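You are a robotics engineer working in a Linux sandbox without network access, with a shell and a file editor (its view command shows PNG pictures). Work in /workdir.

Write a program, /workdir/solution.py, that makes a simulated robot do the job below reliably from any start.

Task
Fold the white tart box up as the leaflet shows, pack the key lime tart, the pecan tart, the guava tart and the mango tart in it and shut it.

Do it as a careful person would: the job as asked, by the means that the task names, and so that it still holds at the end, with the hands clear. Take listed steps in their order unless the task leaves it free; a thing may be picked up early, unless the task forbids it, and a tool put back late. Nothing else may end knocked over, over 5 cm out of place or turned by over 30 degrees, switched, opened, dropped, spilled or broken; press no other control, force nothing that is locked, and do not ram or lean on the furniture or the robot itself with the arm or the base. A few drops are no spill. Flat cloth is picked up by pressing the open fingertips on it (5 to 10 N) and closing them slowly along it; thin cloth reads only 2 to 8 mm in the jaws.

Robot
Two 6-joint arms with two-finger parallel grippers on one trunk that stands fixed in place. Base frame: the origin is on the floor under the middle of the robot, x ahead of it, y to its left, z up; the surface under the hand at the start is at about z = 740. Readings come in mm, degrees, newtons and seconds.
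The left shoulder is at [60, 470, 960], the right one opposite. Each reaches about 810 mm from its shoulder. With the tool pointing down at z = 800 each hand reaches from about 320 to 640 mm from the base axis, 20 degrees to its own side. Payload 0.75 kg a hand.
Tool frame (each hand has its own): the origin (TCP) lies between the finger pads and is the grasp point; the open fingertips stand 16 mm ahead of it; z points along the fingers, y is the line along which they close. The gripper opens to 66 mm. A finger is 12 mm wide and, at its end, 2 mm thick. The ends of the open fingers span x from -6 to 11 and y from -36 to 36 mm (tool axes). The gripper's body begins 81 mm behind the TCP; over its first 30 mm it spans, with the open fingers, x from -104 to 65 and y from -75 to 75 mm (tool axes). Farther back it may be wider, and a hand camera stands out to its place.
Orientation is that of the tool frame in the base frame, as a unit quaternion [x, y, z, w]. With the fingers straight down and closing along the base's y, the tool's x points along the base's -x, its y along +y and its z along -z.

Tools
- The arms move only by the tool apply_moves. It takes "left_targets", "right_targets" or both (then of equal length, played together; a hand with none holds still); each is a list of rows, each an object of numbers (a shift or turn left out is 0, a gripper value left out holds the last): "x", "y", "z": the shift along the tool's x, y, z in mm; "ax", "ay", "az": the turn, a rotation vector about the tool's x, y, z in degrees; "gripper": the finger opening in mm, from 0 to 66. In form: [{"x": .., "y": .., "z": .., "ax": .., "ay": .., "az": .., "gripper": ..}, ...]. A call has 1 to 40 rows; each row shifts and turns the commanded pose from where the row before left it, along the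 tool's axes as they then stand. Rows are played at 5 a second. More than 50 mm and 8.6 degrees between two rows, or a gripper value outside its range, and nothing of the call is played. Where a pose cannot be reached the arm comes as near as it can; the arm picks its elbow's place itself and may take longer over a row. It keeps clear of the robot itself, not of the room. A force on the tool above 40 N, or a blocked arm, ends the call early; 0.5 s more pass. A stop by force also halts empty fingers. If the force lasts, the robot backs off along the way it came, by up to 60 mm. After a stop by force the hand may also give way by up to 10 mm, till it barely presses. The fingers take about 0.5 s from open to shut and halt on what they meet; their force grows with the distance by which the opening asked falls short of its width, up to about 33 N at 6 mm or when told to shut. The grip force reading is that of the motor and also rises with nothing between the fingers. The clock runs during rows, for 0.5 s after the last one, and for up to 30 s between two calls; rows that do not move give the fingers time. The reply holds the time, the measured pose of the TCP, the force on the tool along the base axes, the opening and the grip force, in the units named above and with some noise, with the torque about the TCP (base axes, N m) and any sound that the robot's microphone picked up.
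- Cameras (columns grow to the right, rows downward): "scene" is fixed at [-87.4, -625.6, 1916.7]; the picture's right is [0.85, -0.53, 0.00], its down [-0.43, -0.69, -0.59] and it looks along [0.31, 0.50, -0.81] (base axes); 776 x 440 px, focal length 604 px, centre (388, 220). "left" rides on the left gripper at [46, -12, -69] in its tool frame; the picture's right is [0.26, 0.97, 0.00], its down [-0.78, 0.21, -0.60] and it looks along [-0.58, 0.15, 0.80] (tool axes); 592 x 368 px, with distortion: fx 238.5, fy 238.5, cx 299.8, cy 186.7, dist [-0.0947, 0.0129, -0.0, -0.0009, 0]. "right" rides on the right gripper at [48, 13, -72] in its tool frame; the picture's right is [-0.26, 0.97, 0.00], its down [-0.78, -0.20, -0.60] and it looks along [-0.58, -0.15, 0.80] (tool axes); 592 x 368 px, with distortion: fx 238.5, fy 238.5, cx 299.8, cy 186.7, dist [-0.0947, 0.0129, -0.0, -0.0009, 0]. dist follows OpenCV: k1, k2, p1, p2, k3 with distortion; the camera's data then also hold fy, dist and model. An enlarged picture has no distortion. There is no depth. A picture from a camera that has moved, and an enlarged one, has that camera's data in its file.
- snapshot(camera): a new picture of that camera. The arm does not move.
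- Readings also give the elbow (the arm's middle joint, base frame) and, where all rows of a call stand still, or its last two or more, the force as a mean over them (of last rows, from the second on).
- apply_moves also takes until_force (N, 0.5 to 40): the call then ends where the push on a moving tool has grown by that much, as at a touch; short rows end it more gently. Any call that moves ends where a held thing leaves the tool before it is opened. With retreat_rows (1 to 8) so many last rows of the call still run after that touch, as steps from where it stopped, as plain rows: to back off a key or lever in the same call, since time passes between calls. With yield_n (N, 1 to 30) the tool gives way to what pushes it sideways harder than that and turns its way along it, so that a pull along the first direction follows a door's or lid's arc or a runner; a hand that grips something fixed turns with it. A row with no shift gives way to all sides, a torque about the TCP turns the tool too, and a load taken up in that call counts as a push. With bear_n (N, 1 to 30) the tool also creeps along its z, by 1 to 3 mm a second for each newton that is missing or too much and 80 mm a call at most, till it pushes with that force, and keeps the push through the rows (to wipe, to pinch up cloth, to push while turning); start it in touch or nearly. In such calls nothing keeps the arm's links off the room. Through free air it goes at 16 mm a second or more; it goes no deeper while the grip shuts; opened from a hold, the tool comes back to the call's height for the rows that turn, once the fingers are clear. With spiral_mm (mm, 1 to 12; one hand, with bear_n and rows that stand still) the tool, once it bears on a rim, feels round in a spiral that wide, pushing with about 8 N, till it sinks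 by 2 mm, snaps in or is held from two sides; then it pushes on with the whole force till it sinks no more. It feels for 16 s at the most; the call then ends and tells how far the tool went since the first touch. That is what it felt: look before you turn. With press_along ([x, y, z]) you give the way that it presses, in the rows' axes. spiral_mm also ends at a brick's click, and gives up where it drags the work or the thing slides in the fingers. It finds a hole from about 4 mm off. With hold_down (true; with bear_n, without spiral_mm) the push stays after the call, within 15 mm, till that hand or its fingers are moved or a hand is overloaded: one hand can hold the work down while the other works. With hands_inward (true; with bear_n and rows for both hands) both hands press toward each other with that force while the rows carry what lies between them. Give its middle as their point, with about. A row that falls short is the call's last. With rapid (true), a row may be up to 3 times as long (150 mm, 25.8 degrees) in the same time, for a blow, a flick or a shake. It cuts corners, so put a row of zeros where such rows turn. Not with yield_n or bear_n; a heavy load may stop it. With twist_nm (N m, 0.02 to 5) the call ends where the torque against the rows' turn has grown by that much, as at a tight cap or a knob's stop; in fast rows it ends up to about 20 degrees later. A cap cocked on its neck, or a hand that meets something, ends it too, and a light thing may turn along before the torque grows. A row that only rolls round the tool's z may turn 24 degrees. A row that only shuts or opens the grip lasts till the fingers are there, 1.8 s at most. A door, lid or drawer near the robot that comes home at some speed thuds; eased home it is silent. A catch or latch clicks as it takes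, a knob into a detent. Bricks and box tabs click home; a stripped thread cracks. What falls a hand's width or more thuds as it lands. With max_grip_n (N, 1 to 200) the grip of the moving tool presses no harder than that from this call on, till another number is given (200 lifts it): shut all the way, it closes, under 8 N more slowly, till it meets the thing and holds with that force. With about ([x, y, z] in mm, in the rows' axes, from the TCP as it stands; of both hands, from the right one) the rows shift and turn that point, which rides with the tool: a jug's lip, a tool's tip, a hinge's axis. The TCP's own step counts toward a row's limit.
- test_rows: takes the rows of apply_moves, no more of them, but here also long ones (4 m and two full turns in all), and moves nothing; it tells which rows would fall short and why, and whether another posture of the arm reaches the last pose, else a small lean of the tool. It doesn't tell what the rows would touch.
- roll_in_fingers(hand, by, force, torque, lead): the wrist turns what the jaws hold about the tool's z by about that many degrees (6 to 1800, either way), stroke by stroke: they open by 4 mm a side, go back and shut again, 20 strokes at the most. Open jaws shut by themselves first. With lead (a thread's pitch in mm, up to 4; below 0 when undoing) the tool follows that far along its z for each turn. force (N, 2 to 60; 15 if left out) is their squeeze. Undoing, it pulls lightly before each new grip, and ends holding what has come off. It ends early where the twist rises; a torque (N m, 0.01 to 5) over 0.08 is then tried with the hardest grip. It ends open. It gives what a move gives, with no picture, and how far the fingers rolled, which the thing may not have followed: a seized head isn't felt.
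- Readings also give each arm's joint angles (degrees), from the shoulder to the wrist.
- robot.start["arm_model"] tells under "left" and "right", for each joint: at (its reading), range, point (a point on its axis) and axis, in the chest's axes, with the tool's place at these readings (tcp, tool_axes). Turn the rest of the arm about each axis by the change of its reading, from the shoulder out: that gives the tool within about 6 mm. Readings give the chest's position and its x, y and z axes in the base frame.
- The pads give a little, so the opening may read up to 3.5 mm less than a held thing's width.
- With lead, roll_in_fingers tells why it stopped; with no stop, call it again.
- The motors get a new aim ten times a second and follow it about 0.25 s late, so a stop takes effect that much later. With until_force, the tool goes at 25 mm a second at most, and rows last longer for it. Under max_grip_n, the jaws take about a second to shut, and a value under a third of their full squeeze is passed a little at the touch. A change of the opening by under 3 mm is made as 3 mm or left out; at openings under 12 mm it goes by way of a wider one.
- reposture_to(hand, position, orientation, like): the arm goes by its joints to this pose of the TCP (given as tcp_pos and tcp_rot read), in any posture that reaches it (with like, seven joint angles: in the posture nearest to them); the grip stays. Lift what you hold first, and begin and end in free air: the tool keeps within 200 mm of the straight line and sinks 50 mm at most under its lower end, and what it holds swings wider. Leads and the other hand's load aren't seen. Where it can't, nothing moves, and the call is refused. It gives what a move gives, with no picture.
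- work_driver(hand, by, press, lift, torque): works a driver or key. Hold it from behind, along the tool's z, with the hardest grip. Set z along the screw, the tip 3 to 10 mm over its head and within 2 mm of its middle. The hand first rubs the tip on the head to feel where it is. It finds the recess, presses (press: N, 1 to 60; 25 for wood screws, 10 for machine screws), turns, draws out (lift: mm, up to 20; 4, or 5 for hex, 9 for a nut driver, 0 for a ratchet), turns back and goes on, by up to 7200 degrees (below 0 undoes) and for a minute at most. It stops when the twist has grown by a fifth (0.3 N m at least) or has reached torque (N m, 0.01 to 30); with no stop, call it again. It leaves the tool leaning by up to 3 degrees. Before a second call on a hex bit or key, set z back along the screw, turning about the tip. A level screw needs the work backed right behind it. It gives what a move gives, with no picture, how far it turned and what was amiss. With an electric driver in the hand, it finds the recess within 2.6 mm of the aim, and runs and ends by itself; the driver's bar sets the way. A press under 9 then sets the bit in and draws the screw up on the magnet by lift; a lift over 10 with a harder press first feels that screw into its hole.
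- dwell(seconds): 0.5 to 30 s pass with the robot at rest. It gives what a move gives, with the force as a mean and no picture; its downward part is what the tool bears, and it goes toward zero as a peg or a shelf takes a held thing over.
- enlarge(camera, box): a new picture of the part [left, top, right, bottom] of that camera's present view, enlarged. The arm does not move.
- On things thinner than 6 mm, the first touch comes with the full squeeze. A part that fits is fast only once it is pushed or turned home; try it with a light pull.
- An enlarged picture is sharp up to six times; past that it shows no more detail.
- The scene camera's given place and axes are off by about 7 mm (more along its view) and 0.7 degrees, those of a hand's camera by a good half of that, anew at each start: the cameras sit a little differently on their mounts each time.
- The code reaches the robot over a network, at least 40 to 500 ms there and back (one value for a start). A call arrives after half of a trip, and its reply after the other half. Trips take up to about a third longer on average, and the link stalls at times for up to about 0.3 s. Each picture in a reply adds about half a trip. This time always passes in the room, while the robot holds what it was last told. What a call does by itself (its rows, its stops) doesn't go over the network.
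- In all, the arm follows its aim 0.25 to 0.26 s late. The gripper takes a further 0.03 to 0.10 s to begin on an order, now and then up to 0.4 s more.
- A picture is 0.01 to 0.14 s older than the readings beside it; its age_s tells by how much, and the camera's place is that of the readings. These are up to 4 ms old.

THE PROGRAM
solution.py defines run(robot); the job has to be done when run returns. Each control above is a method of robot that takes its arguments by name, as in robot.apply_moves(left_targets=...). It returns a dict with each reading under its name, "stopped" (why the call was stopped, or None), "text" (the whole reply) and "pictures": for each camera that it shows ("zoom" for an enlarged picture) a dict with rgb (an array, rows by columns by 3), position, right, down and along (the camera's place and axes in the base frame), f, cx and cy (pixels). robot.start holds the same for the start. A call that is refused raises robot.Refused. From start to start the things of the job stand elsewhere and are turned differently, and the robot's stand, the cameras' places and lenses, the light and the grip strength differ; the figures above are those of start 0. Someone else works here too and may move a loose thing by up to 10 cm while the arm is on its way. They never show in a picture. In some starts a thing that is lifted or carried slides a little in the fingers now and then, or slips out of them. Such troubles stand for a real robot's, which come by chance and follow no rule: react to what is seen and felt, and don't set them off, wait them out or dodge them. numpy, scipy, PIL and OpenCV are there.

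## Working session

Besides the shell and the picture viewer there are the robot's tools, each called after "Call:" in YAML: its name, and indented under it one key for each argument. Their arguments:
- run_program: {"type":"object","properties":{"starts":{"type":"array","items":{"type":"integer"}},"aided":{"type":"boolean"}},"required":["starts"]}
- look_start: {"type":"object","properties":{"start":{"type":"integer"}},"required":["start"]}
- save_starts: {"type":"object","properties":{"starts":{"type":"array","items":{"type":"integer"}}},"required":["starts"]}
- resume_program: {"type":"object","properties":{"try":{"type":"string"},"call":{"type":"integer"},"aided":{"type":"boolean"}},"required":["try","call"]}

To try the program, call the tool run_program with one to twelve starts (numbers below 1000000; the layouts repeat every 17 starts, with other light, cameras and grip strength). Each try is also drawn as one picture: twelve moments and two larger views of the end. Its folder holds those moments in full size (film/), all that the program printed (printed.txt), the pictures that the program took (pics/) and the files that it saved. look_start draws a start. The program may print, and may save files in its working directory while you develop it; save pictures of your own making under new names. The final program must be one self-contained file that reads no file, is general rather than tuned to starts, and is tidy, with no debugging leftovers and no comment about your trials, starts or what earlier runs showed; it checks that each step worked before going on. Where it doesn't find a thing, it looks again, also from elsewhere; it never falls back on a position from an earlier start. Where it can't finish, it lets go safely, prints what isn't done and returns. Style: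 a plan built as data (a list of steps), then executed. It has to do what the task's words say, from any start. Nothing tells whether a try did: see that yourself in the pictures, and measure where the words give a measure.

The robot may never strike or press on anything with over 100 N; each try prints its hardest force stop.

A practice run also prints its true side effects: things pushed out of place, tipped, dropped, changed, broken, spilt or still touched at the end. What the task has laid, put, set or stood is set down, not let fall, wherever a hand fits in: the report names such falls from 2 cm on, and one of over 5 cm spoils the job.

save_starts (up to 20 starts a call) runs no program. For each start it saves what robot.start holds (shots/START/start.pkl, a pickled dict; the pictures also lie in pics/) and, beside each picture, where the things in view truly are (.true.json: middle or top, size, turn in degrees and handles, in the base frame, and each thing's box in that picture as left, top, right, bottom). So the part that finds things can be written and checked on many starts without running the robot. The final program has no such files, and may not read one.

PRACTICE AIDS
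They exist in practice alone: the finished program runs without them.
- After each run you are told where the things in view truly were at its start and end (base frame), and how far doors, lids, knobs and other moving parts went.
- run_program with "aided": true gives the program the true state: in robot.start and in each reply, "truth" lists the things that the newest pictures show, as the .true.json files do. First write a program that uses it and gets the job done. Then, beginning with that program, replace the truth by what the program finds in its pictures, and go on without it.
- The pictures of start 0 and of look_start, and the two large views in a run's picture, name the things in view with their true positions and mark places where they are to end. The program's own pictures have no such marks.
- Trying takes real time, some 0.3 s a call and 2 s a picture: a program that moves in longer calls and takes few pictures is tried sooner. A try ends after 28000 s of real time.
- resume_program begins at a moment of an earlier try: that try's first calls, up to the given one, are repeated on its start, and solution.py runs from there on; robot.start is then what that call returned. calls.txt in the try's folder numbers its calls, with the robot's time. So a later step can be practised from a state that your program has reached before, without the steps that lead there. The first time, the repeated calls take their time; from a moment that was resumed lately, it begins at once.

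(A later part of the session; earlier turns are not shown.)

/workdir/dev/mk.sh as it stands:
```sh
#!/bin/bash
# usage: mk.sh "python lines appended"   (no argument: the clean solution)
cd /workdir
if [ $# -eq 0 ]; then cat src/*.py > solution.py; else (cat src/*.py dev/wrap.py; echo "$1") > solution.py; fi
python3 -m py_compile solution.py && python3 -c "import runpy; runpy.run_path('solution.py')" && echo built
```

```bash
cd /workdir; cat src/e_plan.py; cat dev/sum.sh; cat dev/env.py
```

```text
# ---------------------------------------------------------------- finding things and calibrating

MIDDLE_OF_TABLE = {'x': 400., 'y': 200., 'yaw': 0.}


def first_sight(job, thing, around, spread, turns, target):
    """Looks for a thing in the scene picture, then through the hand cameras."""
    for camera, eye in (('scene', None), ('left', (330, 250, 1160)), ('right', (330, -100, 1140)), ('left', (330, 60, 1140))):
        view = job.view(camera) if eye is None else job.view_from(camera, eye, target)
        state = search(thing, [view], around, spread, 12, turns)
        fit = refine(thing, [view], state, {'x': 10, 'y': 10, 'yaw': 4}, (3, 0.5) if eye is None else (8, 3), (12, 8, 5, 3, 2))
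        if fit.share > 0.55 and fit.count > 50:
            return fit.state
    raise Trouble('not to be seen')


def find_leaflet(job):
    job.leaflet = first_sight(job, LEAFLET, {**MIDDLE_OF_TABLE, 'x': 620.}, (180, 360), range(-45, 46, 3), (650, 200, 860))


def find_blank(job):
    flat = dict.fromkeys(BOX.names[1:], 0.)
    job.box = first_sight(job, BOX, {**MIDDLE_OF_TABLE, **flat}, (190, 330), range(0, 360, 4), (400, 200, TABLE))


def varied_poses(job, side, count):
    """Poses that show a camera the blank, as unlike each other and the earlier ones as they can be."""
    arm, things, (R, origin) = job.arms[side], job.obstacles(side), placed(job.box)
    aims = [gaze(arm, target + far * np.r_[np.multiply(cs(bearing), cs(tilt)[1]), cs(tilt)[0]], target, azimuth)
            for target in origin + np.outer((-40, 70, 170), R[:, 1]) for far, tilt in ((190, 12), (200, 35), (260, 25), (250, 50), (380, 50))
            for bearing in range(0, 360, 45) for azimuth in range(0, 360, 45)]
    poses = np.array([q for q in arm.easy_poses(aims) if abs(q[3]) < 100 and abs(q[5]) < 150])
    near = np.array([np.linalg.norm(arm.camera(q)[0] - origin - 70 * R[:, 1]) for q in poses])
    taken = [m.view.q for _, matches in job.sightings for m in matches if m.view.side == side]
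    chosen = []
    while len(chosen) < count and len(poses):
        unlike = [np.linalg.norm((poses - q) * (2, 2, 2, 1, 1, 0.5), axis=1) for q in taken + chosen]
        k = np.argmax(np.min(unlike, 0) / near ** 1.5 if unlike else -np.linalg.norm(poses - UNWOUND, axis=1))
        if gap(arm.solids(poses[k], 66), things) > (40 if taken else 55):
            chosen.append(poses[k])
        poses, near = np.delete(poses, k, 0), np.delete(near, k)
    return sorted(chosen, key=lambda q: q[5])


def calibrate_arms(job, count):
    """Each camera sees the flat blank from several poses; the arms' errors are then what makes all views agree."""
    before, (state, matches) = {side: arm.errors for side, arm in job.arms.items()}, (dict(job.box), [])
    for side, arm in job.arms.items():
        job.retire(job.other(side).side)
        for q in varied_poses(job, side, count):
            job.travel(side, Aim(*arm.tip(q), 66))
            view = job.view(side, leaflet_solids(job.leaflet))
            rough = search(BOX, [view], state, (140, 140), 10, range(-20, 21, 4))
            fit = refine(BOX, [view], rough, {'x': 10, 'y': 10, 'yaw': 4}, (8, 3), (14, 9, 5, 3, 2))
            if fit.share > 0.6 and fit.count > 50:
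                matches += fit.matches
                miss = calibrate(job.arms, job.sightings + [(state, matches)])
                job.box = dict(state)
    if any(sum(m.view.side == side for m in matches) < count / 2 for side in SIDES) or miss > 1.6:
        for side, errors in before.items():
            job.arms[side].errors = errors
        find_blank(job)
        raise Trouble('the views of the blank disagree')
    job.sightings.append((state, matches))


def measure_leaflet(job):
    R, origin = placed(job.leaflet)
    views = [job.view_from('left', (300, origin[1] + y, 1000), origin + R @ (40, y, 80)) for y in (-90, 90)]
    fit = refine(LEAFLET, views, search(LEAFLET, views, job.leaflet, (60, 60), 5, range(-8, 9, 2)), {'x': 8, 'y': 8, 'yaw': 3})
    if fit.share < 0.4:
        find_leaflet(job)
        raise Trouble('the leaflet is not where it seemed to be')
    job.leaflet = fit.state


def over_tin(job):
    """Views of the tin from above: where it was last seen, then all over the right of the table."""
    job.retire('left')
    places = [(job.tin['x'], job.tin['y'], 230, 130)] if job.tin else []
    for x, y, high, spread in places + [(420, -200, 340, 260), (420, -40, 300, 240), (420, -380, 300, 240)]:
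        yield job.view_from('right', (x - 30, y - 50, TABLE + high), (x, y, TABLE)), {'x': x, 'y': y}, (spread, spread)


def find_tin(job):
    for view, around, spread in itertools.chain(over_tin(job), over_tin(job)):
        yaw = job.tin['yaw'] if job.tin else 0
        state = search(TIN, [view], {**around, 'yaw': yaw}, spread, 6, range(-45, 45, 3))
        fit = refine(TIN, [view], state, {'x': 6, 'y': 6, 'yaw': 3})
        if fit.share > 0.6 and fit.count > 35:
            job.tin = {**fit.state, 'yaw': yaw + wrap(fit.state['yaw'] - yaw, 90)}
            job.tin_home = job.tin_home or job.tin
            return
    raise Trouble('the tin is not to be seen')


# ---------------------------------------------------------------- the tin and the tarts

TIN_LINE = -105.  # the front of the blank and the hand that lifts it need the table up to here


def slide_tin(job, goal):
    """The right hand pinches the tin's rim, between two tarts, and slides it to a goal."""
    arm = job.arms['right']
    for _ in range(3):
        R, origin = placed(job.tin)
        out = min((X, Y, -X, -Y), key=lambda v: (R @ v + placed(goal)[0] @ v)[1])
        closing = max((out, -out), key=lambda v: (R @ v)[1])

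        def at(state, height, push=0):
            return carried(touch(84 * out + height * Z, leaning(0, 0, closing), grip=26, push=-push * Z), *placed(state))
        job.travel('right', at(job.tin, 75))
        fit = refine(TIN, [job.view('right')], job.tin, {'x': 6, 'y': 6, 'yaw': 3})
        if fit.share > 0.5 and np.linalg.norm(spot(fit.state) - spot(job.tin)) < 6:
            job.settle('right', at(fit.state, 28))
            job.go({'right': [at(fit.state, 4), at(fit.state, 4, 1.5)]}, step=6)
            job.stay('right', 6, 0, squeeze=25)
            way = [posed(pose) for pose in np.linspace(pose_of(fit.state), pose_of(goal), 8)]
            job.go({'right': [at(state, 4)._replace(grip=0) for state in way]}, step=10, spin=3, carrying=True)
            job.tin = dict(goal)
            job.stay('right', 3, 22)
            job.go({'right': [at(goal, 70)]}, free=True)
        find_tin(job)
        if np.linalg.norm(spot(job.tin) - spot(goal)) < 14 and abs(job.tin['yaw'] - goal['yaw']) < 10:
            return
    raise Trouble('the tin did not follow')


def clear_tin(job):
    find_tin(job)
    if tin_solids(job.tin)[0].points()[:, 1].max() > TIN_LINE + 10:
        slide_tin(job, {'x': job.tin['x'], 'y': TIN_LINE - 95, 'yaw': job.tin['yaw'] - wrap(job.tin['yaw'], 90)})


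def return_tin(job):
    """Slides the tin back to where it stood, if it was moved, after pushing the box out of its way."""
    find_tin(job)
    home = job.tin_home
    if np.linalg.norm(spot(job.tin) - spot(home)) < 20 and abs(job.tin['yaw'] - home['yaw']) < 15:
        return
    for _ in range(3):
        R = placed(job.box)[0]
        far = next(far for far in range(0, 400, 10) if gap(BOX.solids(posed(spot(job.box) + far * R[:2, 1], job.box)), tin_solids(home)) > 12)
        if not far:
            return slide_tin(job, home)
        job.play(push_box(far + 5))
        job.box = posed(spot(job.box) + (far + 5) * R[:2, 1], job.box)
        job.look()
    raise Trouble('the box is in the way')


def in_place(job, tart):
    R, origin = placed(job.box)
    return any(np.linalg.norm((placed(tart)[1] - origin) @ R - np.r_[place, 0]) < 16 for _, place in TARTS)


def find_tart(job, name):
    """The tart of a flavour. All four go in, so if none seems to have that flavour, another that is left will do."""
    left = []
    for view, around, spread in over_tin(job):
        left += [tart for tart in find_tarts(view, around, spread) if not in_place(job, tart)]
        for tart in left:
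            if tart['flavour'] == name:
                return tart
    if not left:
        raise Trouble(f'the {name} tart is not to be seen')
    return left[0]


def tart_grip(point, height, grip=None):
    """In the box's axes: the hold on a tart whose foot is at a height over a point."""
    return touch(np.add(point, (0, 0, height + 17)), leaning(0, 14, -X), (2, 0, -10), grip)


def lay_tart(place):
    """The way of a tart over the front wall and down to its place."""
    point = np.r_[place, CARD]
    before = np.array([place[0], -125, CARD])
    return [tart_grip(before, 30), tart_grip(before, 66), tart_grip(point, 66), tart_grip(point, 28), tart_grip(point, 0)]


def packing(box):
    return [move('right', [aim._replace(grip=58) for _, place in TARTS for aim in lay_tart(place)])]


def pack(job, name, place):
    job.position(packing, PACKING)
    tart, (R, origin) = find_tart(job, name), placed(job.box)

    def at(height, grip=None):
        return carried(tart_grip((0, 0, 4), height, grip), R, placed(tart)[1])
    for _ in range(3):
        job.travel('right', at(70, 66))
        near = [t for t in find_tarts(job.view('right'), tart, (24, 24)) if t['flavour'] in (name, tart['flavour'])]
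        if near:
            tart = near[0]
            break
        tart = find_tart(job, name)
    job.settle('right', at(26))
    job.settle('right', at(0), step=10)
    job.stay('right', 6, 0, squeeze=3.5)
    if not 36 < job.arms['right'].width < 52:
        raise Trouble(f'no hold on the {name} tart')
    way = [carried(aim, R, origin) for aim in lay_tart(place)]
    job.held = [at(35), at(0)]
    job.go({'right': [at(35), *way[:2]]}, step=20, free=True, carrying=True)
    job.held = [way[1], way[0], *job.held]
    if job.wary:
        job.glance('right')
    job.go({'right': way[2:3]}, step=20, free=True, carrying=True)
    job.held = way[3:]
    job.settle('right', way[3], carrying=True)
    job.go({'right': way[4:]}, step=8)
    job.held = None
    job.stay('right', 4, 58)
    job.go({'right': [Aim(way[4].tip - 85 * way[4].R[:, 2], way[4].R)]}, step=15)


def packed(job, place):
    R, origin = placed(job.box)
    goal = origin + R @ np.r_[place, 0]
    for eye in ((0, -45, 230), (-place[0], -70, 260)):
        view = job.view_from('right', origin + R @ eye, goal)
        if any(in_place(job, tart) for tart in find_tarts(view, posed(goal[:2]), (12, 12))):
            return True
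    return False


# ---------------------------------------------------------------- the plan

Step = namedtuple('Step', 'name act check', defaults=(None,))

# Places of the box (x, y, yaw) where both arms work with ease.
FAR_SIDE, NEAR_SIDE, EARS, FRONT, PACKING = (342, 127, 0), (402, 95, -3), (372, 138, -3), (345, 125, -2), (348, 18, -8)
TARTS = [('key lime', (-34, 30)), ('pecan', (34, 30)), ('guava', (-34, -30)), ('mango', (34, -30))]


def fold(name, build, usual, wanted, also=None):
    """A step that plays a script. wanted: for some creases, the least, the likely and the greatest angle afterwards."""
    def act(job):
        job.position(build, usual)
        job.play(build(job.box))
        job.box.update({crease: likely for crease, (_, likely, _) in wanted.items()})
        job.box.update(also(job.box) if also else {})

    def check(job):
        job.look(wanted)
        return all(least <= job.box[crease] <= most for crease, (least, _, most) in wanted.items())
    return Step(name, act, check)


def turn_round(job):
    if abs(wrap(job.box['yaw'])) > 90:
        job.carry(np.array(FAR_SIDE, float), [s for s in (1, -1) if job.box['side', s] > 70])


def right_way_round(job):
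    if abs(wrap(job.box['yaw'])) > 90 or job.troubled:
        job.look()
    return abs(wrap(job.box['yaw'])) < 90


def side_step(s, usual):
    ears = {('ear', s, end): (-70, -35, 30) for end in (1, -1)}
    return fold('raise a side', lambda box: raise_side(box, s), usual, {('side', s): (78, 90, 104), **ears})


def rolled(box):
    return posed(spot(box) - LATCH_PULL * placed(box)[0][:2, 1], {'rim': 82, 'inner': 98})


def click_in(job):
    if job.clicks < 2:
        job.position(click_tabs, PACKING)
        job.play(click_tabs(job.box))
        job.look()


def shut(job):
    job.position(shut_lid, PACKING)
    job.play(shut_lid(job.box))


def is_shut(job):
    job.look(['lid'])
    return job.box['back'] + job.box['lid'] > 174


SURVEY = [Step('find the leaflet', find_leaflet),
          Step('find the blank', find_blank),
          Step('calibrate the arms', lambda job: calibrate_arms(job, 5)),
          Step('measure the leaflet', measure_leaflet),
          Step('move the tin out of the way', clear_tin)]


def plan(far):
    """far: the side of the blank that lies away from the robot. If that is its left, the blank has to be turned round."""
    square = (80, 90, 100)
    return [
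        Step('put the blank within reach', lambda job: job.position(lambda box: raise_side(box, far), FAR_SIDE)),
        Step('calibrate the arms there', lambda job: calibrate_arms(job, 5)),
        side_step(far, FAR_SIDE),
        Step('turn the lid to the left', turn_round, right_way_round),
        side_step(-far, NEAR_SIDE if far > 0 else FAR_SIDE),
        *[fold('fold an ear in', functools.partial(fold_ear, s=s, end=end), EARS, {('ear', s, end): (78, 88, 108)})
          for s in (-1, 1) for end in (1, -1)],
        fold('raise the front wall', raise_front, FRONT, {'front': (35, 50, 80)}),
        fold('roll the inner wall over', roll_front, FRONT, {'front': square}, rolled),
        Step('click the tabs in', click_in, lambda job: job.clicks >= 2),
        fold('press the front wall home', lambda box: press_rim(-78, (8, 14, 18)), PACKING, {'front': square}, lambda box: {'rim': 90, 'inner': 90}),
        fold('raise the back wall', raise_back, PACKING, {'back': (30, 41, 70), 'lid': (-5, 8, 30)}),
        *[fold('fold a wing in', functools.partial(twist_wing, s=s), PACKING, {('wing', s): (42, 60, 110)}) for s in (1, -1)],
        *[fold('crease a wing', functools.partial(crease_wing, s=s), PACKING, {('wing', s): (86, 94, 125)}) for s in (1, -1)],
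        fold('fold the flap in', bend_flap, PACKING, {'flap': (42, 54, 80)}),
        *[Step(f'pack the {name} tart', functools.partial(pack, name=name, place=place), functools.partial(packed, place=place))
          for name, place in TARTS],
        Step('shut the lid', shut, is_shut),
        Step('put the tin back', return_tin),
        Step('take the hands away', lambda job: [job.retire(side) for side in SIDES])]


def attempt(job, step):
    """Does a step once and says whether it worked."""
    job.troubled = None
    try:
        step.act(job)
    except Trouble as trouble:
        print(f'{step.name}: {trouble}')
        job.troubled = trouble
        job.let_go()
        if isinstance(trouble, Moved):
            before, job.wary = spot(job.box), False
            job.look()
            job.wary = np.linalg.norm(spot(job.box) - before) > 6
            return False
    return step.check(job) if step.check else not job.troubled


def execute(job, steps):
    for k, step in enumerate(steps):
        job.wary = True
        for _ in range(4):
            try:
                if attempt(job, step):
                    break
            except Trouble as trouble:
                print(f'{step.name}: {trouble}')
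        else:
            print('Not done:', '; '.join(step.name for step in steps[k:]))
            return False
    return True


def run(robot):
    job = Job(robot)
    if execute(job, SURVEY) and execute(job, plan(1 if abs(wrap(job.box['yaw'])) < 90 else -1)):
        print('The box is folded, packed and shut.')
#!/bin/bash
# short account of runs: dev/sum.sh 064
for d in /workdir/runs/$1*; do echo "== $(basename $d) $(tail -1 $d/log.txt)"; python3 - $d <<'P'
import sys,re
step=''; out=[]; last=''
for l in open(sys.argv[1]+'/log.txt'):
    l=l.strip()
    if 'STEP' in l: step=l.split('STEP ')[1].split()[0]+'@'+l.split()[0]
    elif ' fit(' in l: last=re.sub(r' x=\S+ y=\S+ yaw=\S+| side-=-\S+|\[.*\]| \S+s$','',l.split(') ',1)[1])
    elif 'FAILED' in l or 'RAISED' in l or 'REFUSED' in l or 'Error' in l or (re.search('-> ok .',l)): print('  ',step,l.split(None,2)[2][:110],'|',last[:90])
    elif 'TEXT' in l and 'left the tool' not in l and 'click' not in l: print('  ',step,l[:150])
P
done
import glob,pickle,json,sys,time,os
exec(''.join(open(f).read() for f in sorted(glob.glob('/workdir/src/*.py'))))
np.set_printoptions(precision=1,suppress=True,linewidth=190)
def fmt(st): return ' '.join(f"{k if isinstance(k,str) else k[0]+''.join('+' if v>0 else '-' for v in k[1:])}={v:.1f}" for k,v in st.items() if isinstance(v,(int,float,np.floating)))
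def draw(view,items,k=1):
    im=np.ascontiguousarray(view.rgb[:,:,::-1].astype(np.uint8)); im[view.open==0]=im[view.open==0]//2+np.array([60,0,0],np.uint8)
    im=cv2.resize(im,None,fx=k,fy=k)
    for thing,st in items:
        ch=thing.choose(view,st); uv,n=view.edges(*thing.place(st,ch)); ok=view.shows(uv)
        if not ok.any(): continue
        f,m=view.match(thing.feature,uv[ok],n[ok],2)
        for p,g in zip(uv[ok],f&(np.linalg.norm(m-uv[ok],axis=1)<1.5)): cv2.circle(im,tuple(np.rint((p+.5)*k-.5).astype(int).tolist()),1,(0,255,0) if g else (255,0,255),-1)
    return im
def sheet(ims,cols,fn='/tmp/a.png',scale=1):
    ims=[cv2.resize(i,None,fx=scale,fy=scale,interpolation=cv2.INTER_AREA) for i in ims]; ims+=[ims[0]*0]*(-len(ims)%cols)
    cv2.imwrite(fn,np.vstack([np.hstack(ims[i:i+cols]) for i in range(0,len(ims),cols)]))
def load(run,n):
    d=pickle.load(open(glob.glob(f'/workdir/runs/{run}*/view{n:04d}.pkl')[0],'rb')); v=View.__new__(View); v.__dict__.update(d['v'],rgb=d['rgb'].astype(np.float32),maps={}); d['view']=v; return d
def views_of(run): return [int(f[-8:-4]) for f in sorted(glob.glob(f'/workdir/runs/{run}*/view*.pkl'))]
```

```bash
cd /workdir; for s in 1 4 5 7 9 10 14 16; do echo -n "$s: "; grep -m1 "STEP 21" runs/070_start$s/log.txt; done; dev/sum.sh 070 | cut -c1-200 | head -90
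```

```text
1: #308 t=831 STEP 21 crease a wing
4: #347 t=852 STEP 21 crease a wing
5: #360 t=913 STEP 21 crease a wing
7: #360 t=826 STEP 21 crease a wing
9: #453 t=1051 STEP 21 crease a wing
10: #337 t=917 STEP 21 crease a wing
14: #398 t=1056 STEP 21 crease a wing
16: #361 t=895 STEP 21 crease a wing
== 070_start1 #393 t=1064 END 21
   21@#308 RAISED the box cannot be made out | 0.39/179 wing+=89.4  err back=+34.7
   21@#333 RAISED the box cannot be made out | 0.36/174  err back=+36.1
   21@#347 RAISED the box cannot be made out | 0.40/179 wing+=90.6  err back=+36.0
   21@#370 RAISED the box cannot be made out | 0.40/179 wing+=90.4  err back=+36.0 wing-=+2.8
== 070_start10 #428 t=1120 END 21
   21@#337 -> FAILED | 0.78/359 wing+=62.6  err front=+3.4 flap=+6.9 wing+=+3.5
   21@#362 #369 t=996 TEXT ['stopped in row 5 (right hand): the force on the tool passed its limit at 40 N (the readings are from after the stop); the commanded 
   21@#362 -> FAILED stopped in row 5 (right hand): the force on the tool passed its limit at 40 N (the readings are from | 0.74/319 wing+=53.6  err back=+17.1 lid=-23.6 flap=+6.9 ear++=-2.6 wing+=+4.
   21@#379 #399 t=1062 TEXT ['stopped in row 7 (right hand): the force on the tool passed its limit at 42 N (the readings are from after the stop); the commanded
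   21@#379 -> FAILED stopped in row 7 (right hand): the force on the tool passed its limit at 42 N (the readings are from | 0.89/270 wing+=51.7  err back=+4.8 lid=-8.7 flap=+5.3 wing+=-7.4
   21@#409 #418 t=1102 TEXT ['stopped in row 5 (right hand): the force on the tool passed its limit at 40 N (the readings are from after the stop); the commanded
   21@#409 -> FAILED stopped in row 5 (right hand): the force on the tool passed its limit at 40 N (the readings are from | 0.90/267 wing+=53.1  err back=+2.9 lid=-5.3 flap=+5.3 wing+=-6.1
== 070_start12 #97 t=283 END 2
   2@#2 -> FAILED the views of the blank disagree | 
   2@#25 -> FAILED the views of the blank disagree | 
   2@#49 -> FAILED the views of the blank disagree | 
   2@#73 -> FAILED the views of the blank disagree | 
== 070_start14 #477 t=1226 END 21
   21@#398 -> FAILED | 0.85/327 wing+=57.7  err lid=-4.2 flap=+5.7
   21@#415 #423 t=1114 TEXT ['stopped in row 5 (right hand): the force on the tool passed its limit at 40 N (the readings are from after the stop); the commanded
   21@#415 -> FAILED stopped in row 5 (right hand): the force on the tool passed its limit at 40 N (the readings are from | 0.82/361 wing+=60.0  err side+=-2.8
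   21@#441 #449 t=1172 TEXT ['stopped in row 7 (right hand): the force on the tool passed its limit at 40 N (the readings are from after the stop); the commanded
   21@#441 -> FAILED stopped in row 7 (right hand): the force on the tool passed its limit at 40 N (the readings are from | 0.83/341 wing+=58.8  err lid=-15.1 flap=+4.9
   21@#459 #467 t=1208 TEXT ['stopped in row 7 (right hand): the force on the tool passed its limit at 41 N (the readings are from after the stop); the commanded
   21@#459 -> FAILED stopped in row 7 (right hand): the force on the tool passed its limit at 41 N (the readings are from | 0.85/241 wing+=56.7  err back=+6.2 lid=-11.5 flap=+5.6 wing+=-2.6
== 070_start16 #446 t=1104 END 21
   21@#361 RAISED the box cannot be made out | 0.38/168 wing+=90.4  err back=+5.3 wing-=+3.4
   21@#386 RAISED the box cannot be made out | 0.36/161  err back=+5.6 wing-=+3.7
   21@#400 RAISED the box cannot be made out | 0.39/172 wing+=88.8  err back=+5.3 wing-=+4.7
   21@#423 RAISED the box cannot be made out | 0.38/171 wing+=90.8  err back=+6.5 wing-=+4.1
== 070_start2 #94 t=268 END 2
   2@#2 -> FAILED the views of the blank disagree | 
   2@#25 -> FAILED the views of the blank disagree | 
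   2@#48 -> FAILED the views of the blank disagree | 
   2@#71 -> FAILED the views of the blank disagree | 
== 070_start28 #371 t=799 END 15
   9@#85 #105 t=258 TEXT ["left hand out of reach, approached as far as the arm can: row 3 (row 3: the arm would meet the robot's body; short by 6.0 mm and 0.0
   9@#85 #106 t=259 TEXT ["left hand out of reach, approached as far as the arm can: row 1 (row 1: the arm would meet the robot's body; short by 5.0 mm and 0.0
   9@#85 #107 t=260 TEXT ["left hand out of reach, approached as far as the arm can: row 2 (row 2: the arm would meet the robot's body; short by 2.0 mm and 3.0
   9@#85 #109 t=268 TEXT ['stopped in row 26 (left hand): the force on the tool passed its limit at 40 N (the readings are from after the stop); the commanded 
   9@#85 -> FAILED stopped in row 26 (left hand): the force on the tool passed its limit at 40 N (the readings are from | 0.98/290 side-=0.3 ear-+=-0.2 ear--=0.1  err
   9@#119 #143 t=338 TEXT ['stopped in row 26 (left hand): the force on the tool passed its limit at 40 N (the readings are from after the stop); the commanded 
   9@#119 -> ok stopped in row 26 (left hand): the force on the tool passed its limit at 40 N (the readings are from aft | 0.92/342 side-=79.5 ear-+=-12.1 ear--=-11.7  err side+=-3.6 ear++=+2.6
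   15@#290 -> FAILED | 0.87/261 front=52.2  err rim=+26.2 inner=-26.7 ear--=+2.7
   15@#308 -> FAILED | 0.89/302 front=53.0  err rim=+26.5 inner=-27.5 ear--=+4.3
   15@#325 -> FAILED | 0.85/252 front=51.6  err rim=+27.9 inner=-27.3 ear--=+2.7
   15@#354 -> FAILED | 0.87/304 front=52.5  err rim=+27.6 inner=-28.0 ear--=+3.5
== 070_start4 #417 t=1006 END 21
   2@#2 -> FAILED no free way for the left hand | 
   21@#347 -> FAILED | 0.63/280 wing+=61.2  err flap=+7.6 side+=-5.2 wing+=+2.7 ear-+=-3.8
   21@#372 -> FAILED | 0.68/257 wing+=67.3  err lid=-30.3 flap=+16.7
   21@#389 -> FAILED the box seems to have moved | 0.67/262  err lid=-27.1 flap=+16.7
   21@#402 -> FAILED | 0.68/254 wing+=64.9  err lid=-22.2 flap=+16.8 wing+=-3.8
== 070_start5 #445 t=1117 END 21
   21@#360 RAISED the box cannot be made out | 0.40/162 wing+=90.6  err flap=+7.4
   21@#385 RAISED the box cannot be made out | 0.41/167  err flap=+7.4
   21@#399 RAISED the box cannot be made out | 0.42/173 wing+=93.2  err flap=+7.4
   21@#422 RAISED the box cannot be made out | 0.43/175 wing+=92.0  err flap=+7.4
== 070_start6 #226 t=650 END 10
   10@#122 RAISED the box cannot be made out | 0.88/409 ear-+=91.2  err
   10@#148 RAISED the box cannot be made out | 0.90/415 ear-+=88.0  err ear-+=-3.1
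   10@#174 RAISED the box cannot be made out | 0.90/422 ear-+=91.6  err
   10@#200 RAISED the box cannot be made out | 0.91/413 ear-+=88.0  err ear-+=-3.8
== 070_start7 #436 t=950 END 21
   15@#259 -> ok stopped in row 10 (right hand): the force on the tool passed its limit at 40 N (the readings are from af | 0.83/302 front=86.4  err front=-3.1 rim=+9.2 inner=-8.1
   21@#360 #368 t=840 TEXT ['stopped in row 8 (right hand): the force on the tool passed its limit at 40 N (the readings are from after the stop); the commanded 
   21@#360 -> FAILED stopped in row 8 (right hand): the force on the tool passed its limit at 40 N (the readings are from | 0.73/324 wing+=59.7  err back=+17.4 lid=-23.3 flap=+6.6 side+=-3.1
   21@#382 #390 t=878 TEXT ['stopped in row 8 (right hand): the force on the tool passed its limit at 40 N (the readings are from after the stop); the commanded 
   21@#382 -> FAILED stopped in row 8 (right hand): the force on the tool passed its limit at 40 N (the readings are from | 0.77/308 wing+=59.0  err lid=-14.3 flap=+6.9 ear++=-3.2
   21@#400 #408 t=906 TEXT ['stopped in row 9 (right hand): the force on the tool passed its limit at 40 N (the readings are from after the stop); the commanded 
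   21@#400 -> FAILED stopped in row 9 (right hand): the force on the tool passed its limit at 40 N (the readings are from | 0.85/343 wing+=57.3  err lid=-10.0 flap=+6.5 ear++=-3.3 ear--=-2.9
   21@#418 #426 t=934 TEXT ['stopped in row 6 (right hand): the force on the tool passed its limit at 40 N (the readings are from after the stop); the commanded 
   21@#418 -> FAILED stopped in row 6 (right hand): the force on the tool passed its limit at 40 N (the readings are from | 0.89/277 wing+=56.7  err back=+2.6 lid=-4.0 flap=+6.5 ear--=-5.1
== 070_start9 #528 t=1238 END 21
   10@#120 RAISED the box cannot be made out | 0.87/407 ear-+=91.8  err ear-+=+3.1
   10@#146 RAISED the box cannot be made out | 0.83/392 ear-+=95.0  err ear-+=+4.4
   10@#172 RAISED the box cannot be made out | 0.85/401 ear-+=94.0  err ear-+=+2.9
   11@#224 RAISED the box cannot be made out | 0.82/403 ear--=89.6  err
   20@#431 -> FAILED the box seems to have moved | 0.79/304  err lid=-2.9 flap=+3.8
   21@#453 -> FAILED the box seems to have moved | 0.81/292  err lid=-3.4 flap=+4.6
   21@#459 RAISED the box cannot be made out | 0.43/193 wing+=84.9  err back=+27.3 side+=-3.5 ear-+=+4.6
   21@#482 RAISED the box cannot be made out | 0.41/185 wing+=82.3  err back=+26.2 side+=-3.4 ear-+=+4.6
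   21@#505 RAISED the box cannot be made out | 0.45/202 wing+=81.8  err back=+25.0 side+=-3.0 ear-+=+4.7 wing-=-3.4
```

```bash
cd /workdir; dev/mk.sh "CFG.update(resume=[('070_start1',308,23),('070_start14',398,23),('070_start7',360,23),('070_start10',337,23)])"
```

```text
built
```

Call:
resume_program:
  try: "070_start1"
  call: 308
  aided: true

```text
start 1: the program ran to its end; ended at 962 s after 51 calls; force stops 0; side effects: none; picture: runs/071_start1/film.png
truly, at the start (base frame, mm): white tart box middle [334.0, 127.0, 741.0], turned -12.0 degrees; key lime tart middle [432.0, -169.0, 754.0], turned -94.0 degrees; white tart box inside top [334.0, 129.0, 743.0], turned -12.0 degrees; pecan tart middle [426.0, -251.0, 754.0], turned -69.0 degrees; guava tart middle [513.0, -175.0, 754.0], turned -44.0 degrees; mango tart middle [508.0, -256.0, 754.0], turned -19.0 degrees; small baking tin middle [470.0, -213.0, 744.0], turned -94.0 degrees; white tart box front wall middle [312.0, 21.0, 741.0], turned to -0.0 degrees (shut 90.0, open 0.0); white tart box wall top middle [306.0, -8.0, 741.0], turned to -0.0 degrees (shut 90.0, open 0.0); white tart box left front ear middle [197.0, 45.0, 741.0], turned to -0.0 degrees (shut 90.0, open 0.0); white tart box inner wall middle [300.0, -37.0, 741.0], turned to -0.0 degrees (shut 90.0, open 0.0); white tart box left side middle [218.0, 151.0, 741.0], turned to -0.0 degrees (shut 90.0, open 0.0); white tart box right front ear middle [428.0, -2.0, 741.0], turned to -0.0 degrees (shut 90.0, open 0.0); white tart box right side middle [450.0, 104.0, 741.0], turned to 0.0 degrees (shut 90.0, open 0.0); white tart box back wall middle [355.0, 233.0, 741.0], turned to -0.0 degrees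 (shut 90.0, open 0.0); white tart box left back ear middle [240.0, 256.0, 741.0], turned to 0.0 degrees (shut 90.0, open 0.0)
truly, at the end (base frame, mm): white tart box middle [342.0, 20.0, 741.0], turned -11.0 degrees; key lime tart middle [432.0, -169.0, 754.0], turned -94.0 degrees; white tart box inside top [343.0, 21.0, 743.0], turned -11.0 degrees; pecan tart middle [426.0, -251.0, 754.0], turned -69.0 degrees; guava tart middle [513.0, -175.0, 754.0], turned -44.0 degrees; mango tart middle [508.0, -256.0, 754.0], turned -19.0 degrees; white tart box wall top middle [328.0, -58.0, 794.0], turned to 90.6 degrees (shut 90.0, open 0.0); white tart box inner wall middle [328.0, -54.0, 768.0], turned to 88.7 degrees (shut 90.0, open 0.0); white tart box front wall middle [327.0, -61.0, 768.0], turned to 89.5 degrees (shut 90.0, open 0.0); white tart box lid flap middle [391.0, 276.0, 882.0], turned to -6.2 degrees (shut 90.0, open 0.0); white tart box left front ear middle [267.0, -46.0, 768.0], turned to 89.6 degrees (shut 90.0, open 0.0); white tart box right side middle [432.0, 2.0, 768.0], turned to 90.0 degrees (shut 90.0, open 0.0); white tart box left lid wing middle [290.0, 205.0, 841.0], turned to 90.5 degrees (shut 90.0, open 0.0); white tart box lid middle [377.0, 199.0, 823.0], turned to -0.2 degrees (shut 90.0, open 0.0); white tart box right lid wing middle [458.0, 173.0, 841.0], turned to 96.3 degrees (shut 90.0, open 0.0); white tart box left side middle [253.0, 37.0, 768.0], turned to 90.0 degrees (shut 90.0, open 0.0)
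truly, parts that move: white tart box front wall turns from 90 (shut) to 0 (open) degrees: -0 at the start, -2.9 to 90.5 on the way, 89.5 at the end; white tart box wall top turns from 90 (shut) to 0 (open) degrees: -0 at the start, -0.1 to 97.8 on the way, 90.6 at the end; white tart box left front ear turns from 90 (shut) to 0 (open) degrees: -0 at the start, -72.7 to 152.6 on the way, 89.6 at the end; white tart box inner wall turns from 90 (shut) to 0 (open) degrees: -0 at the start, -0 to 112 on the way, 88.7 at the end; white tart box left side turns from 90 (shut) to 0 (open) degrees: -0 at the start, -0 to 159.2 on the way, 90 at the end; white tart box right front ear turns from 90 (shut) to 0 (open) degrees: -0 at the start, -74.5 to 147.7 on the way, 89.6 at the end; white tart box right side turns from 90 (shut) to 0 (open) degrees: 0 at the start, 0 to 159.8 on the way, 90 at the end; white tart box back wall turns from 90 (shut) to 0 (open) degrees: -0 at the start, -1 to 60.5 on the way, 38.9 at the end
ended at step 23, call 359, 960s, real 122s, cpu 6s
```

```bash
cd /workdir; grep -v "   go" runs/071_start1/log.txt | cut -c1-220; dev/mk.sh "CFG.update(resume=[('070_start14',398,99),('070_start7',360,99),('070_start16',361,99),('070_start5',360,99)])"
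```

```text
#0 t=0 RESUME ('070_start1', 308, 23) 1.3074401553447124
#308 t=832 STEP 21 crease a wing
#310 t=836   refine box right 0.41/41 [338.3  54.4  -4.7] moved [-1.1  0.5 -0.2] err flap=+7.2 wing+=-2.7 side-=-3.5 x=+6.9 y=-0.8 yaw=-0.0
#314 t=844   refine box left 0.54/113 [340.7  54.8  -4.4] moved [ 1.3  1.  -0. ] err side-=-3.5 x=+8.4 y=-1.9 yaw=+0.1
#318 t=856 TEXT ['stopped in row 2 (left hand): the held thing left the tool; the commanded pose is now the measured one']
#327 t=878   fit(44) 0.79/313 x=339.8 y=56.3 yaw=-4.3 wing+=96.2 ['51/1.00'] err lid=-3.6 flap=+6.4 side-=-3.9 x=+7.7 y=-0.9 yaw=-0.2 0.6s
#327 t=878   -> ok 
#327 t=878 STEP 22 crease a wing
#327 t=878 CARRY [339.8  56.3  -4.3] -> [350.  18. -10.]
#330 t=888   refine box left 0.81/46 [339.7  56.   -4.4] moved [-0.1 -0.2 -0.1] err back=+2.7 lid=-3.6 flap=+6.4 side-=-3.9 wing-=-2.9 x=+7.6 y=-1.2 yaw=-0.3
#339 t=907   fit(44) 0.77/296 x=349.5 y=20.1 yaw=-10.5 [] err lid=-2.6 flap=+6.4 side-=-3.3 x=+7.5 y=-0.3 yaw=-0.1 0.6s
#341 t=916   refine box right 0.54/60 [349.2  21.4 -10.5] moved [-0.3  1.3  0. ] err lid=-2.6 flap=+6.4 side-=-3.3 ear-+=+2.7 x=+7.1 y=+1.0 yaw=-0.1
#345 t=926   refine box left 0.62/94 [350.4  20.2 -10.2] moved [0.9 0.1 0.3] err side-=-3.3 ear-+=+2.7 x=+8.1 y=-1.0 yaw=+0.3
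#349 t=938 TEXT ['stopped in row 2 (left hand): the held thing left the tool; the commanded pose is now the measured one']
#350 t=940 TEXT ['stopped in row 5 (left hand): the held thing left the tool; the commanded pose is now the measured one']
#359 t=960   fit(44) 0.74/305 x=349.7 y=19.6 yaw=-11.0 wing-=90.7 ['31/0.86'] err lid=-2.8 flap=+6.2 x=+7.2 y=-1.2 yaw=-0.3 0.6s
#359 t=960   -> ok 
#359 t=960 END 23
built
```

Call:
resume_program:
  try: "070_start14"
  call: 398
  aided: true

```text
start 14: the program ran to its end; ended at 1556 s after 203 calls; force stops 1, the hardest at 40 N; side effects: tb sheet was pushed out of place; picture: runs/072_start14/film.png
truly, at the start (base frame, mm): white tart box middle [502.0, 264.0, 741.0], turned 3.0 degrees; key lime tart middle [340.0, 20.0, 754.0], turned -111.0 degrees; white tart box inside top [502.0, 266.0, 743.0], turned 3.0 degrees; pecan tart middle [310.0, -57.0, 754.0], turned -86.0 degrees; guava tart middle [416.0, -10.0, 754.0], turned -61.0 degrees; mango tart middle [387.0, -86.0, 754.0], turned -36.0 degrees; small baking tin middle [363.0, -33.0, 744.0], turned -111.0 degrees; white tart box left side middle [384.0, 257.0, 741.0], turned to 0.0 degrees (shut 90.0, open 0.0); white tart box left back ear middle [378.0, 365.0, 741.0], turned to 0.0 degrees (shut 90.0, open 0.0); white tart box left front ear middle [391.0, 150.0, 741.0], turned to -0.0 degrees (shut 90.0, open 0.0); white tart box back wall middle [496.0, 372.0, 741.0], turned to -0.0 degrees (shut 90.0, open 0.0); white tart box front wall middle [509.0, 156.0, 741.0], turned to -0.0 degrees (shut 90.0, open 0.0); white tart box left lid wing middle [383.0, 472.0, 741.0], turned to 0.0 degrees (shut 90.0, open 0.0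); white tart box wall top middle [510.0, 126.0, 741.0], turned to -0.0 degrees (shut 90.0, open 0.0); white tart box inner wall middle [512.0, 97.0, 741.0], turned to -0.0 degrees (shut 90.0, open 0.0); white tart box lid middle [490.0, 475.0, 741.0], turned to 0.0 degrees (shut 90.0, open 0.0)
truly, at the end (base frame, mm): white tart box middle [441.0, -127.0, 750.0], turned 24.0 degrees; key lime tart middle [386.0, -97.0, 759.0], turned -75.0 degrees; white tart box inside top [440.0, -125.0, 752.0], turned 24.0 degrees; pecan tart middle [381.0, -45.0, 769.0], turned -173.0 degrees; guava tart middle [380.0, -146.0, 763.0], turned -26.0 degrees; mango tart middle [417.0, -53.0, 768.0], turned -4.0 degrees; white tart box wall top middle [472.0, -194.0, 810.0], turned to 82.6 degrees (shut 90.0, open 0.0); white tart box front wall middle [473.0, -199.0, 783.0], turned to 89.5 degrees (shut 90.0, open 0.0); white tart box lid flap middle [364.0, 63.0, 927.0], turned to 5.3 degrees (shut 90.0, open 0.0); white tart box inner wall middle [471.0, -193.0, 784.0], turned to 96.6 degrees (shut 90.0, open 0.0); white tart box right side middle [525.0, -88.0, 774.0], turned to 89.9 degrees (shut 90.0, open 0.0); white tart box left side middle [357.0, -161.0, 780.0], turned to 91.4 degrees (shut 90.0, open 0.0); small baking tin middle [368.0, -201.0, 744.0], turned -90.0 degrees; white tart box lid middle [378.0, 23.0, 839.0], turned to 33.2 degrees (shut 90.0, open 0.0); white tart box left lid wing middle [305.0, -27.0, 854.0], turned to 87.3 degrees (shut 90.0, open 0.0); white tart box right lid wing middle [463.0, 42.0, 848.0], turned to 96.1 degrees (shut 90.0, open 0.0)
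truly, parts that move: white tart box left side turns from 90 (shut) to 0 (open) degrees: 0 at the start, 0 to 160.3 on the way, 91.4 at the end; white tart box left back ear turns from 90 (shut) to 0 (open) degrees: 0 at the start, -76.2 to 152.8 on the way, 92.5 at the end; white tart box left front ear turns from 90 (shut) to 0 (open) degrees: -0 at the start, -76.3 to 153.5 on the way, 89.6 at the end; white tart box back wall turns from 90 (shut) to 0 (open) degrees: -0 at the start, -1 to 90.5 on the way, 34 at the end; white tart box front wall turns from 90 (shut) to 0 (open) degrees: -0 at the start, -3.1 to 90.7 on the way, 89.5 at the end; white tart box left lid wing turns from 90 (shut) to 0 (open) degrees: 0 at the start, -0.1 to 159.8 on the way, 87.3 at the end; white tart box wall top turns from 90 (shut) to 0 (open) degrees: -0 at the start, -0.1 to 98.1 on the way, 82.6 at the end; white tart box inner wall turns from 90 (shut) to 0 (open) degrees: -0 at the start, -0 to 109.4 on the way, 96.6 at the end
shut the lid: stopped in row 4 (right hand): the force on the tool passed its limit at 40 N (the readings are from after the stop); the commanded pose is now the measured one
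shut the lid: the box cannot be made out
shut the lid: the box seems to have moved
shut the lid: the box cannot be made out
shut the lid: no hold to carry the box by
Not done: shut the lid
ended at step 28, call 601, 1554s, real 571s, cpu 79s
```

Call:
resume_program:
  try: "070_start7"
  call: 360
  aided: true

```text
start 7: the program ran to its end; ended at 1181 s after 190 calls; force stops 1, the hardest at 40 N; side effects: none; picture: runs/073_start7/film.png
truly, at the start (base frame, mm): white tart box middle [312.0, 229.0, 741.0], turned 13.0 degrees; key lime tart middle [439.0, -184.0, 754.0], turned 96.0 degrees; white tart box inside top [312.0, 231.0, 743.0], turned 13.0 degrees; pecan tart middle [431.0, -102.0, 754.0], turned 121.0 degrees; guava tart middle [358.0, -193.0, 754.0], turned 146.0 degrees; mango tart middle [349.0, -111.0, 754.0], turned 171.0 degrees; small baking tin middle [394.0, -147.0, 744.0], turned 96.0 degrees; white tart box front wall middle [335.0, 123.0, 741.0], turned to -0.0 degrees (shut 90.0, open 0.0); white tart box wall top middle [342.0, 94.0, 741.0], turned to -0.0 degrees (shut 90.0, open 0.0); white tart box inner wall middle [348.0, 66.0, 741.0], turned to -0.0 degrees (shut 90.0, open 0.0); white tart box left front ear middle [220.0, 98.0, 741.0], turned to -0.0 degrees (shut 90.0, open 0.0); white tart box right front ear middle [451.0, 150.0, 741.0], turned to -0.0 degrees (shut 90.0, open 0.0); white tart box left side middle [197.0, 203.0, 741.0], turned to 0.0 degrees (shut 90.0, open 0.0); white tart box right side middle [427.0, 255.0, 741.0], turned to 0.0 degrees (shut 90.0, open 0.0); white tart box back wall middle [288.0, 335.0, 741.0], turned to -0.0 degrees (shut 90.0, open 0.0);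 white tart box left back ear middle [173.0, 308.0, 741.0], turned to 0.0 degrees (shut 90.0, open 0.0)
truly, at the end (base frame, mm): white tart box inside top [356.0, 54.0, 743.0], turned -11.0 degrees; white tart box back wall middle [372.0, 133.0, 768.0], turned to 87.6 degrees (shut 90.0, open 0.0); small baking tin middle [401.0, -143.0, 744.0], turned 95.0 degrees; white tart box lid middle [357.0, 59.0, 795.0], turned to 91.8 degrees (shut 90.0, open 0.0); white tart box left lid wing middle [272.0, 72.0, 775.0], turned to 93.3 degrees (shut 90.0, open 0.0); white tart box left side middle [266.0, 70.0, 768.0], turned to 90.3 degrees (shut 90.0, open 0.0); white tart box wall top middle [340.0, -25.0, 794.0], turned to 92.9 degrees (shut 90.0, open 0.0); tart box leaflet middle [717.0, 356.0, 873.0], turned -87.0 degrees
truly, parts that move: white tart box front wall turns from 90 (shut) to 0 (open) degrees: -0 at the start, -0.5 to 90.6 on the way, 89.5 at the end; white tart box wall top turns from 90 (shut) to 0 (open) degrees: -0 at the start, -0.1 to 97.8 on the way, 92.9 at the end; white tart box inner wall turns from 90 (shut) to 0 (open) degrees: -0 at the start, -0 to 111.4 on the way, 86.4 at the end; white tart box left front ear turns from 90 (shut) to 0 (open) degrees: -0 at the start, -71 to 152.6 on the way, 89.6 at the end; white tart box right front ear turns from 90 (shut) to 0 (open) degrees: -0 at the start, -73.5 to 152.5 on the way, 89.6 at the end; white tart box left side turns from 90 (shut) to 0 (open) degrees: 0 at the start, 0 to 158.7 on the way, 90.3 at the end; white tart box right side turns from 90 (shut) to 0 (open) degrees: 0 at the start, 0 to 159.5 on the way, 89.9 at the end; white tart box back wall turns from 90 (shut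) to 0 (open) degrees: -0 at the start, -0.7 to 90.5 on the way, 87.6 at the end
ended at step 31, call 550, 1181s, real 365s, cpu 26s
```

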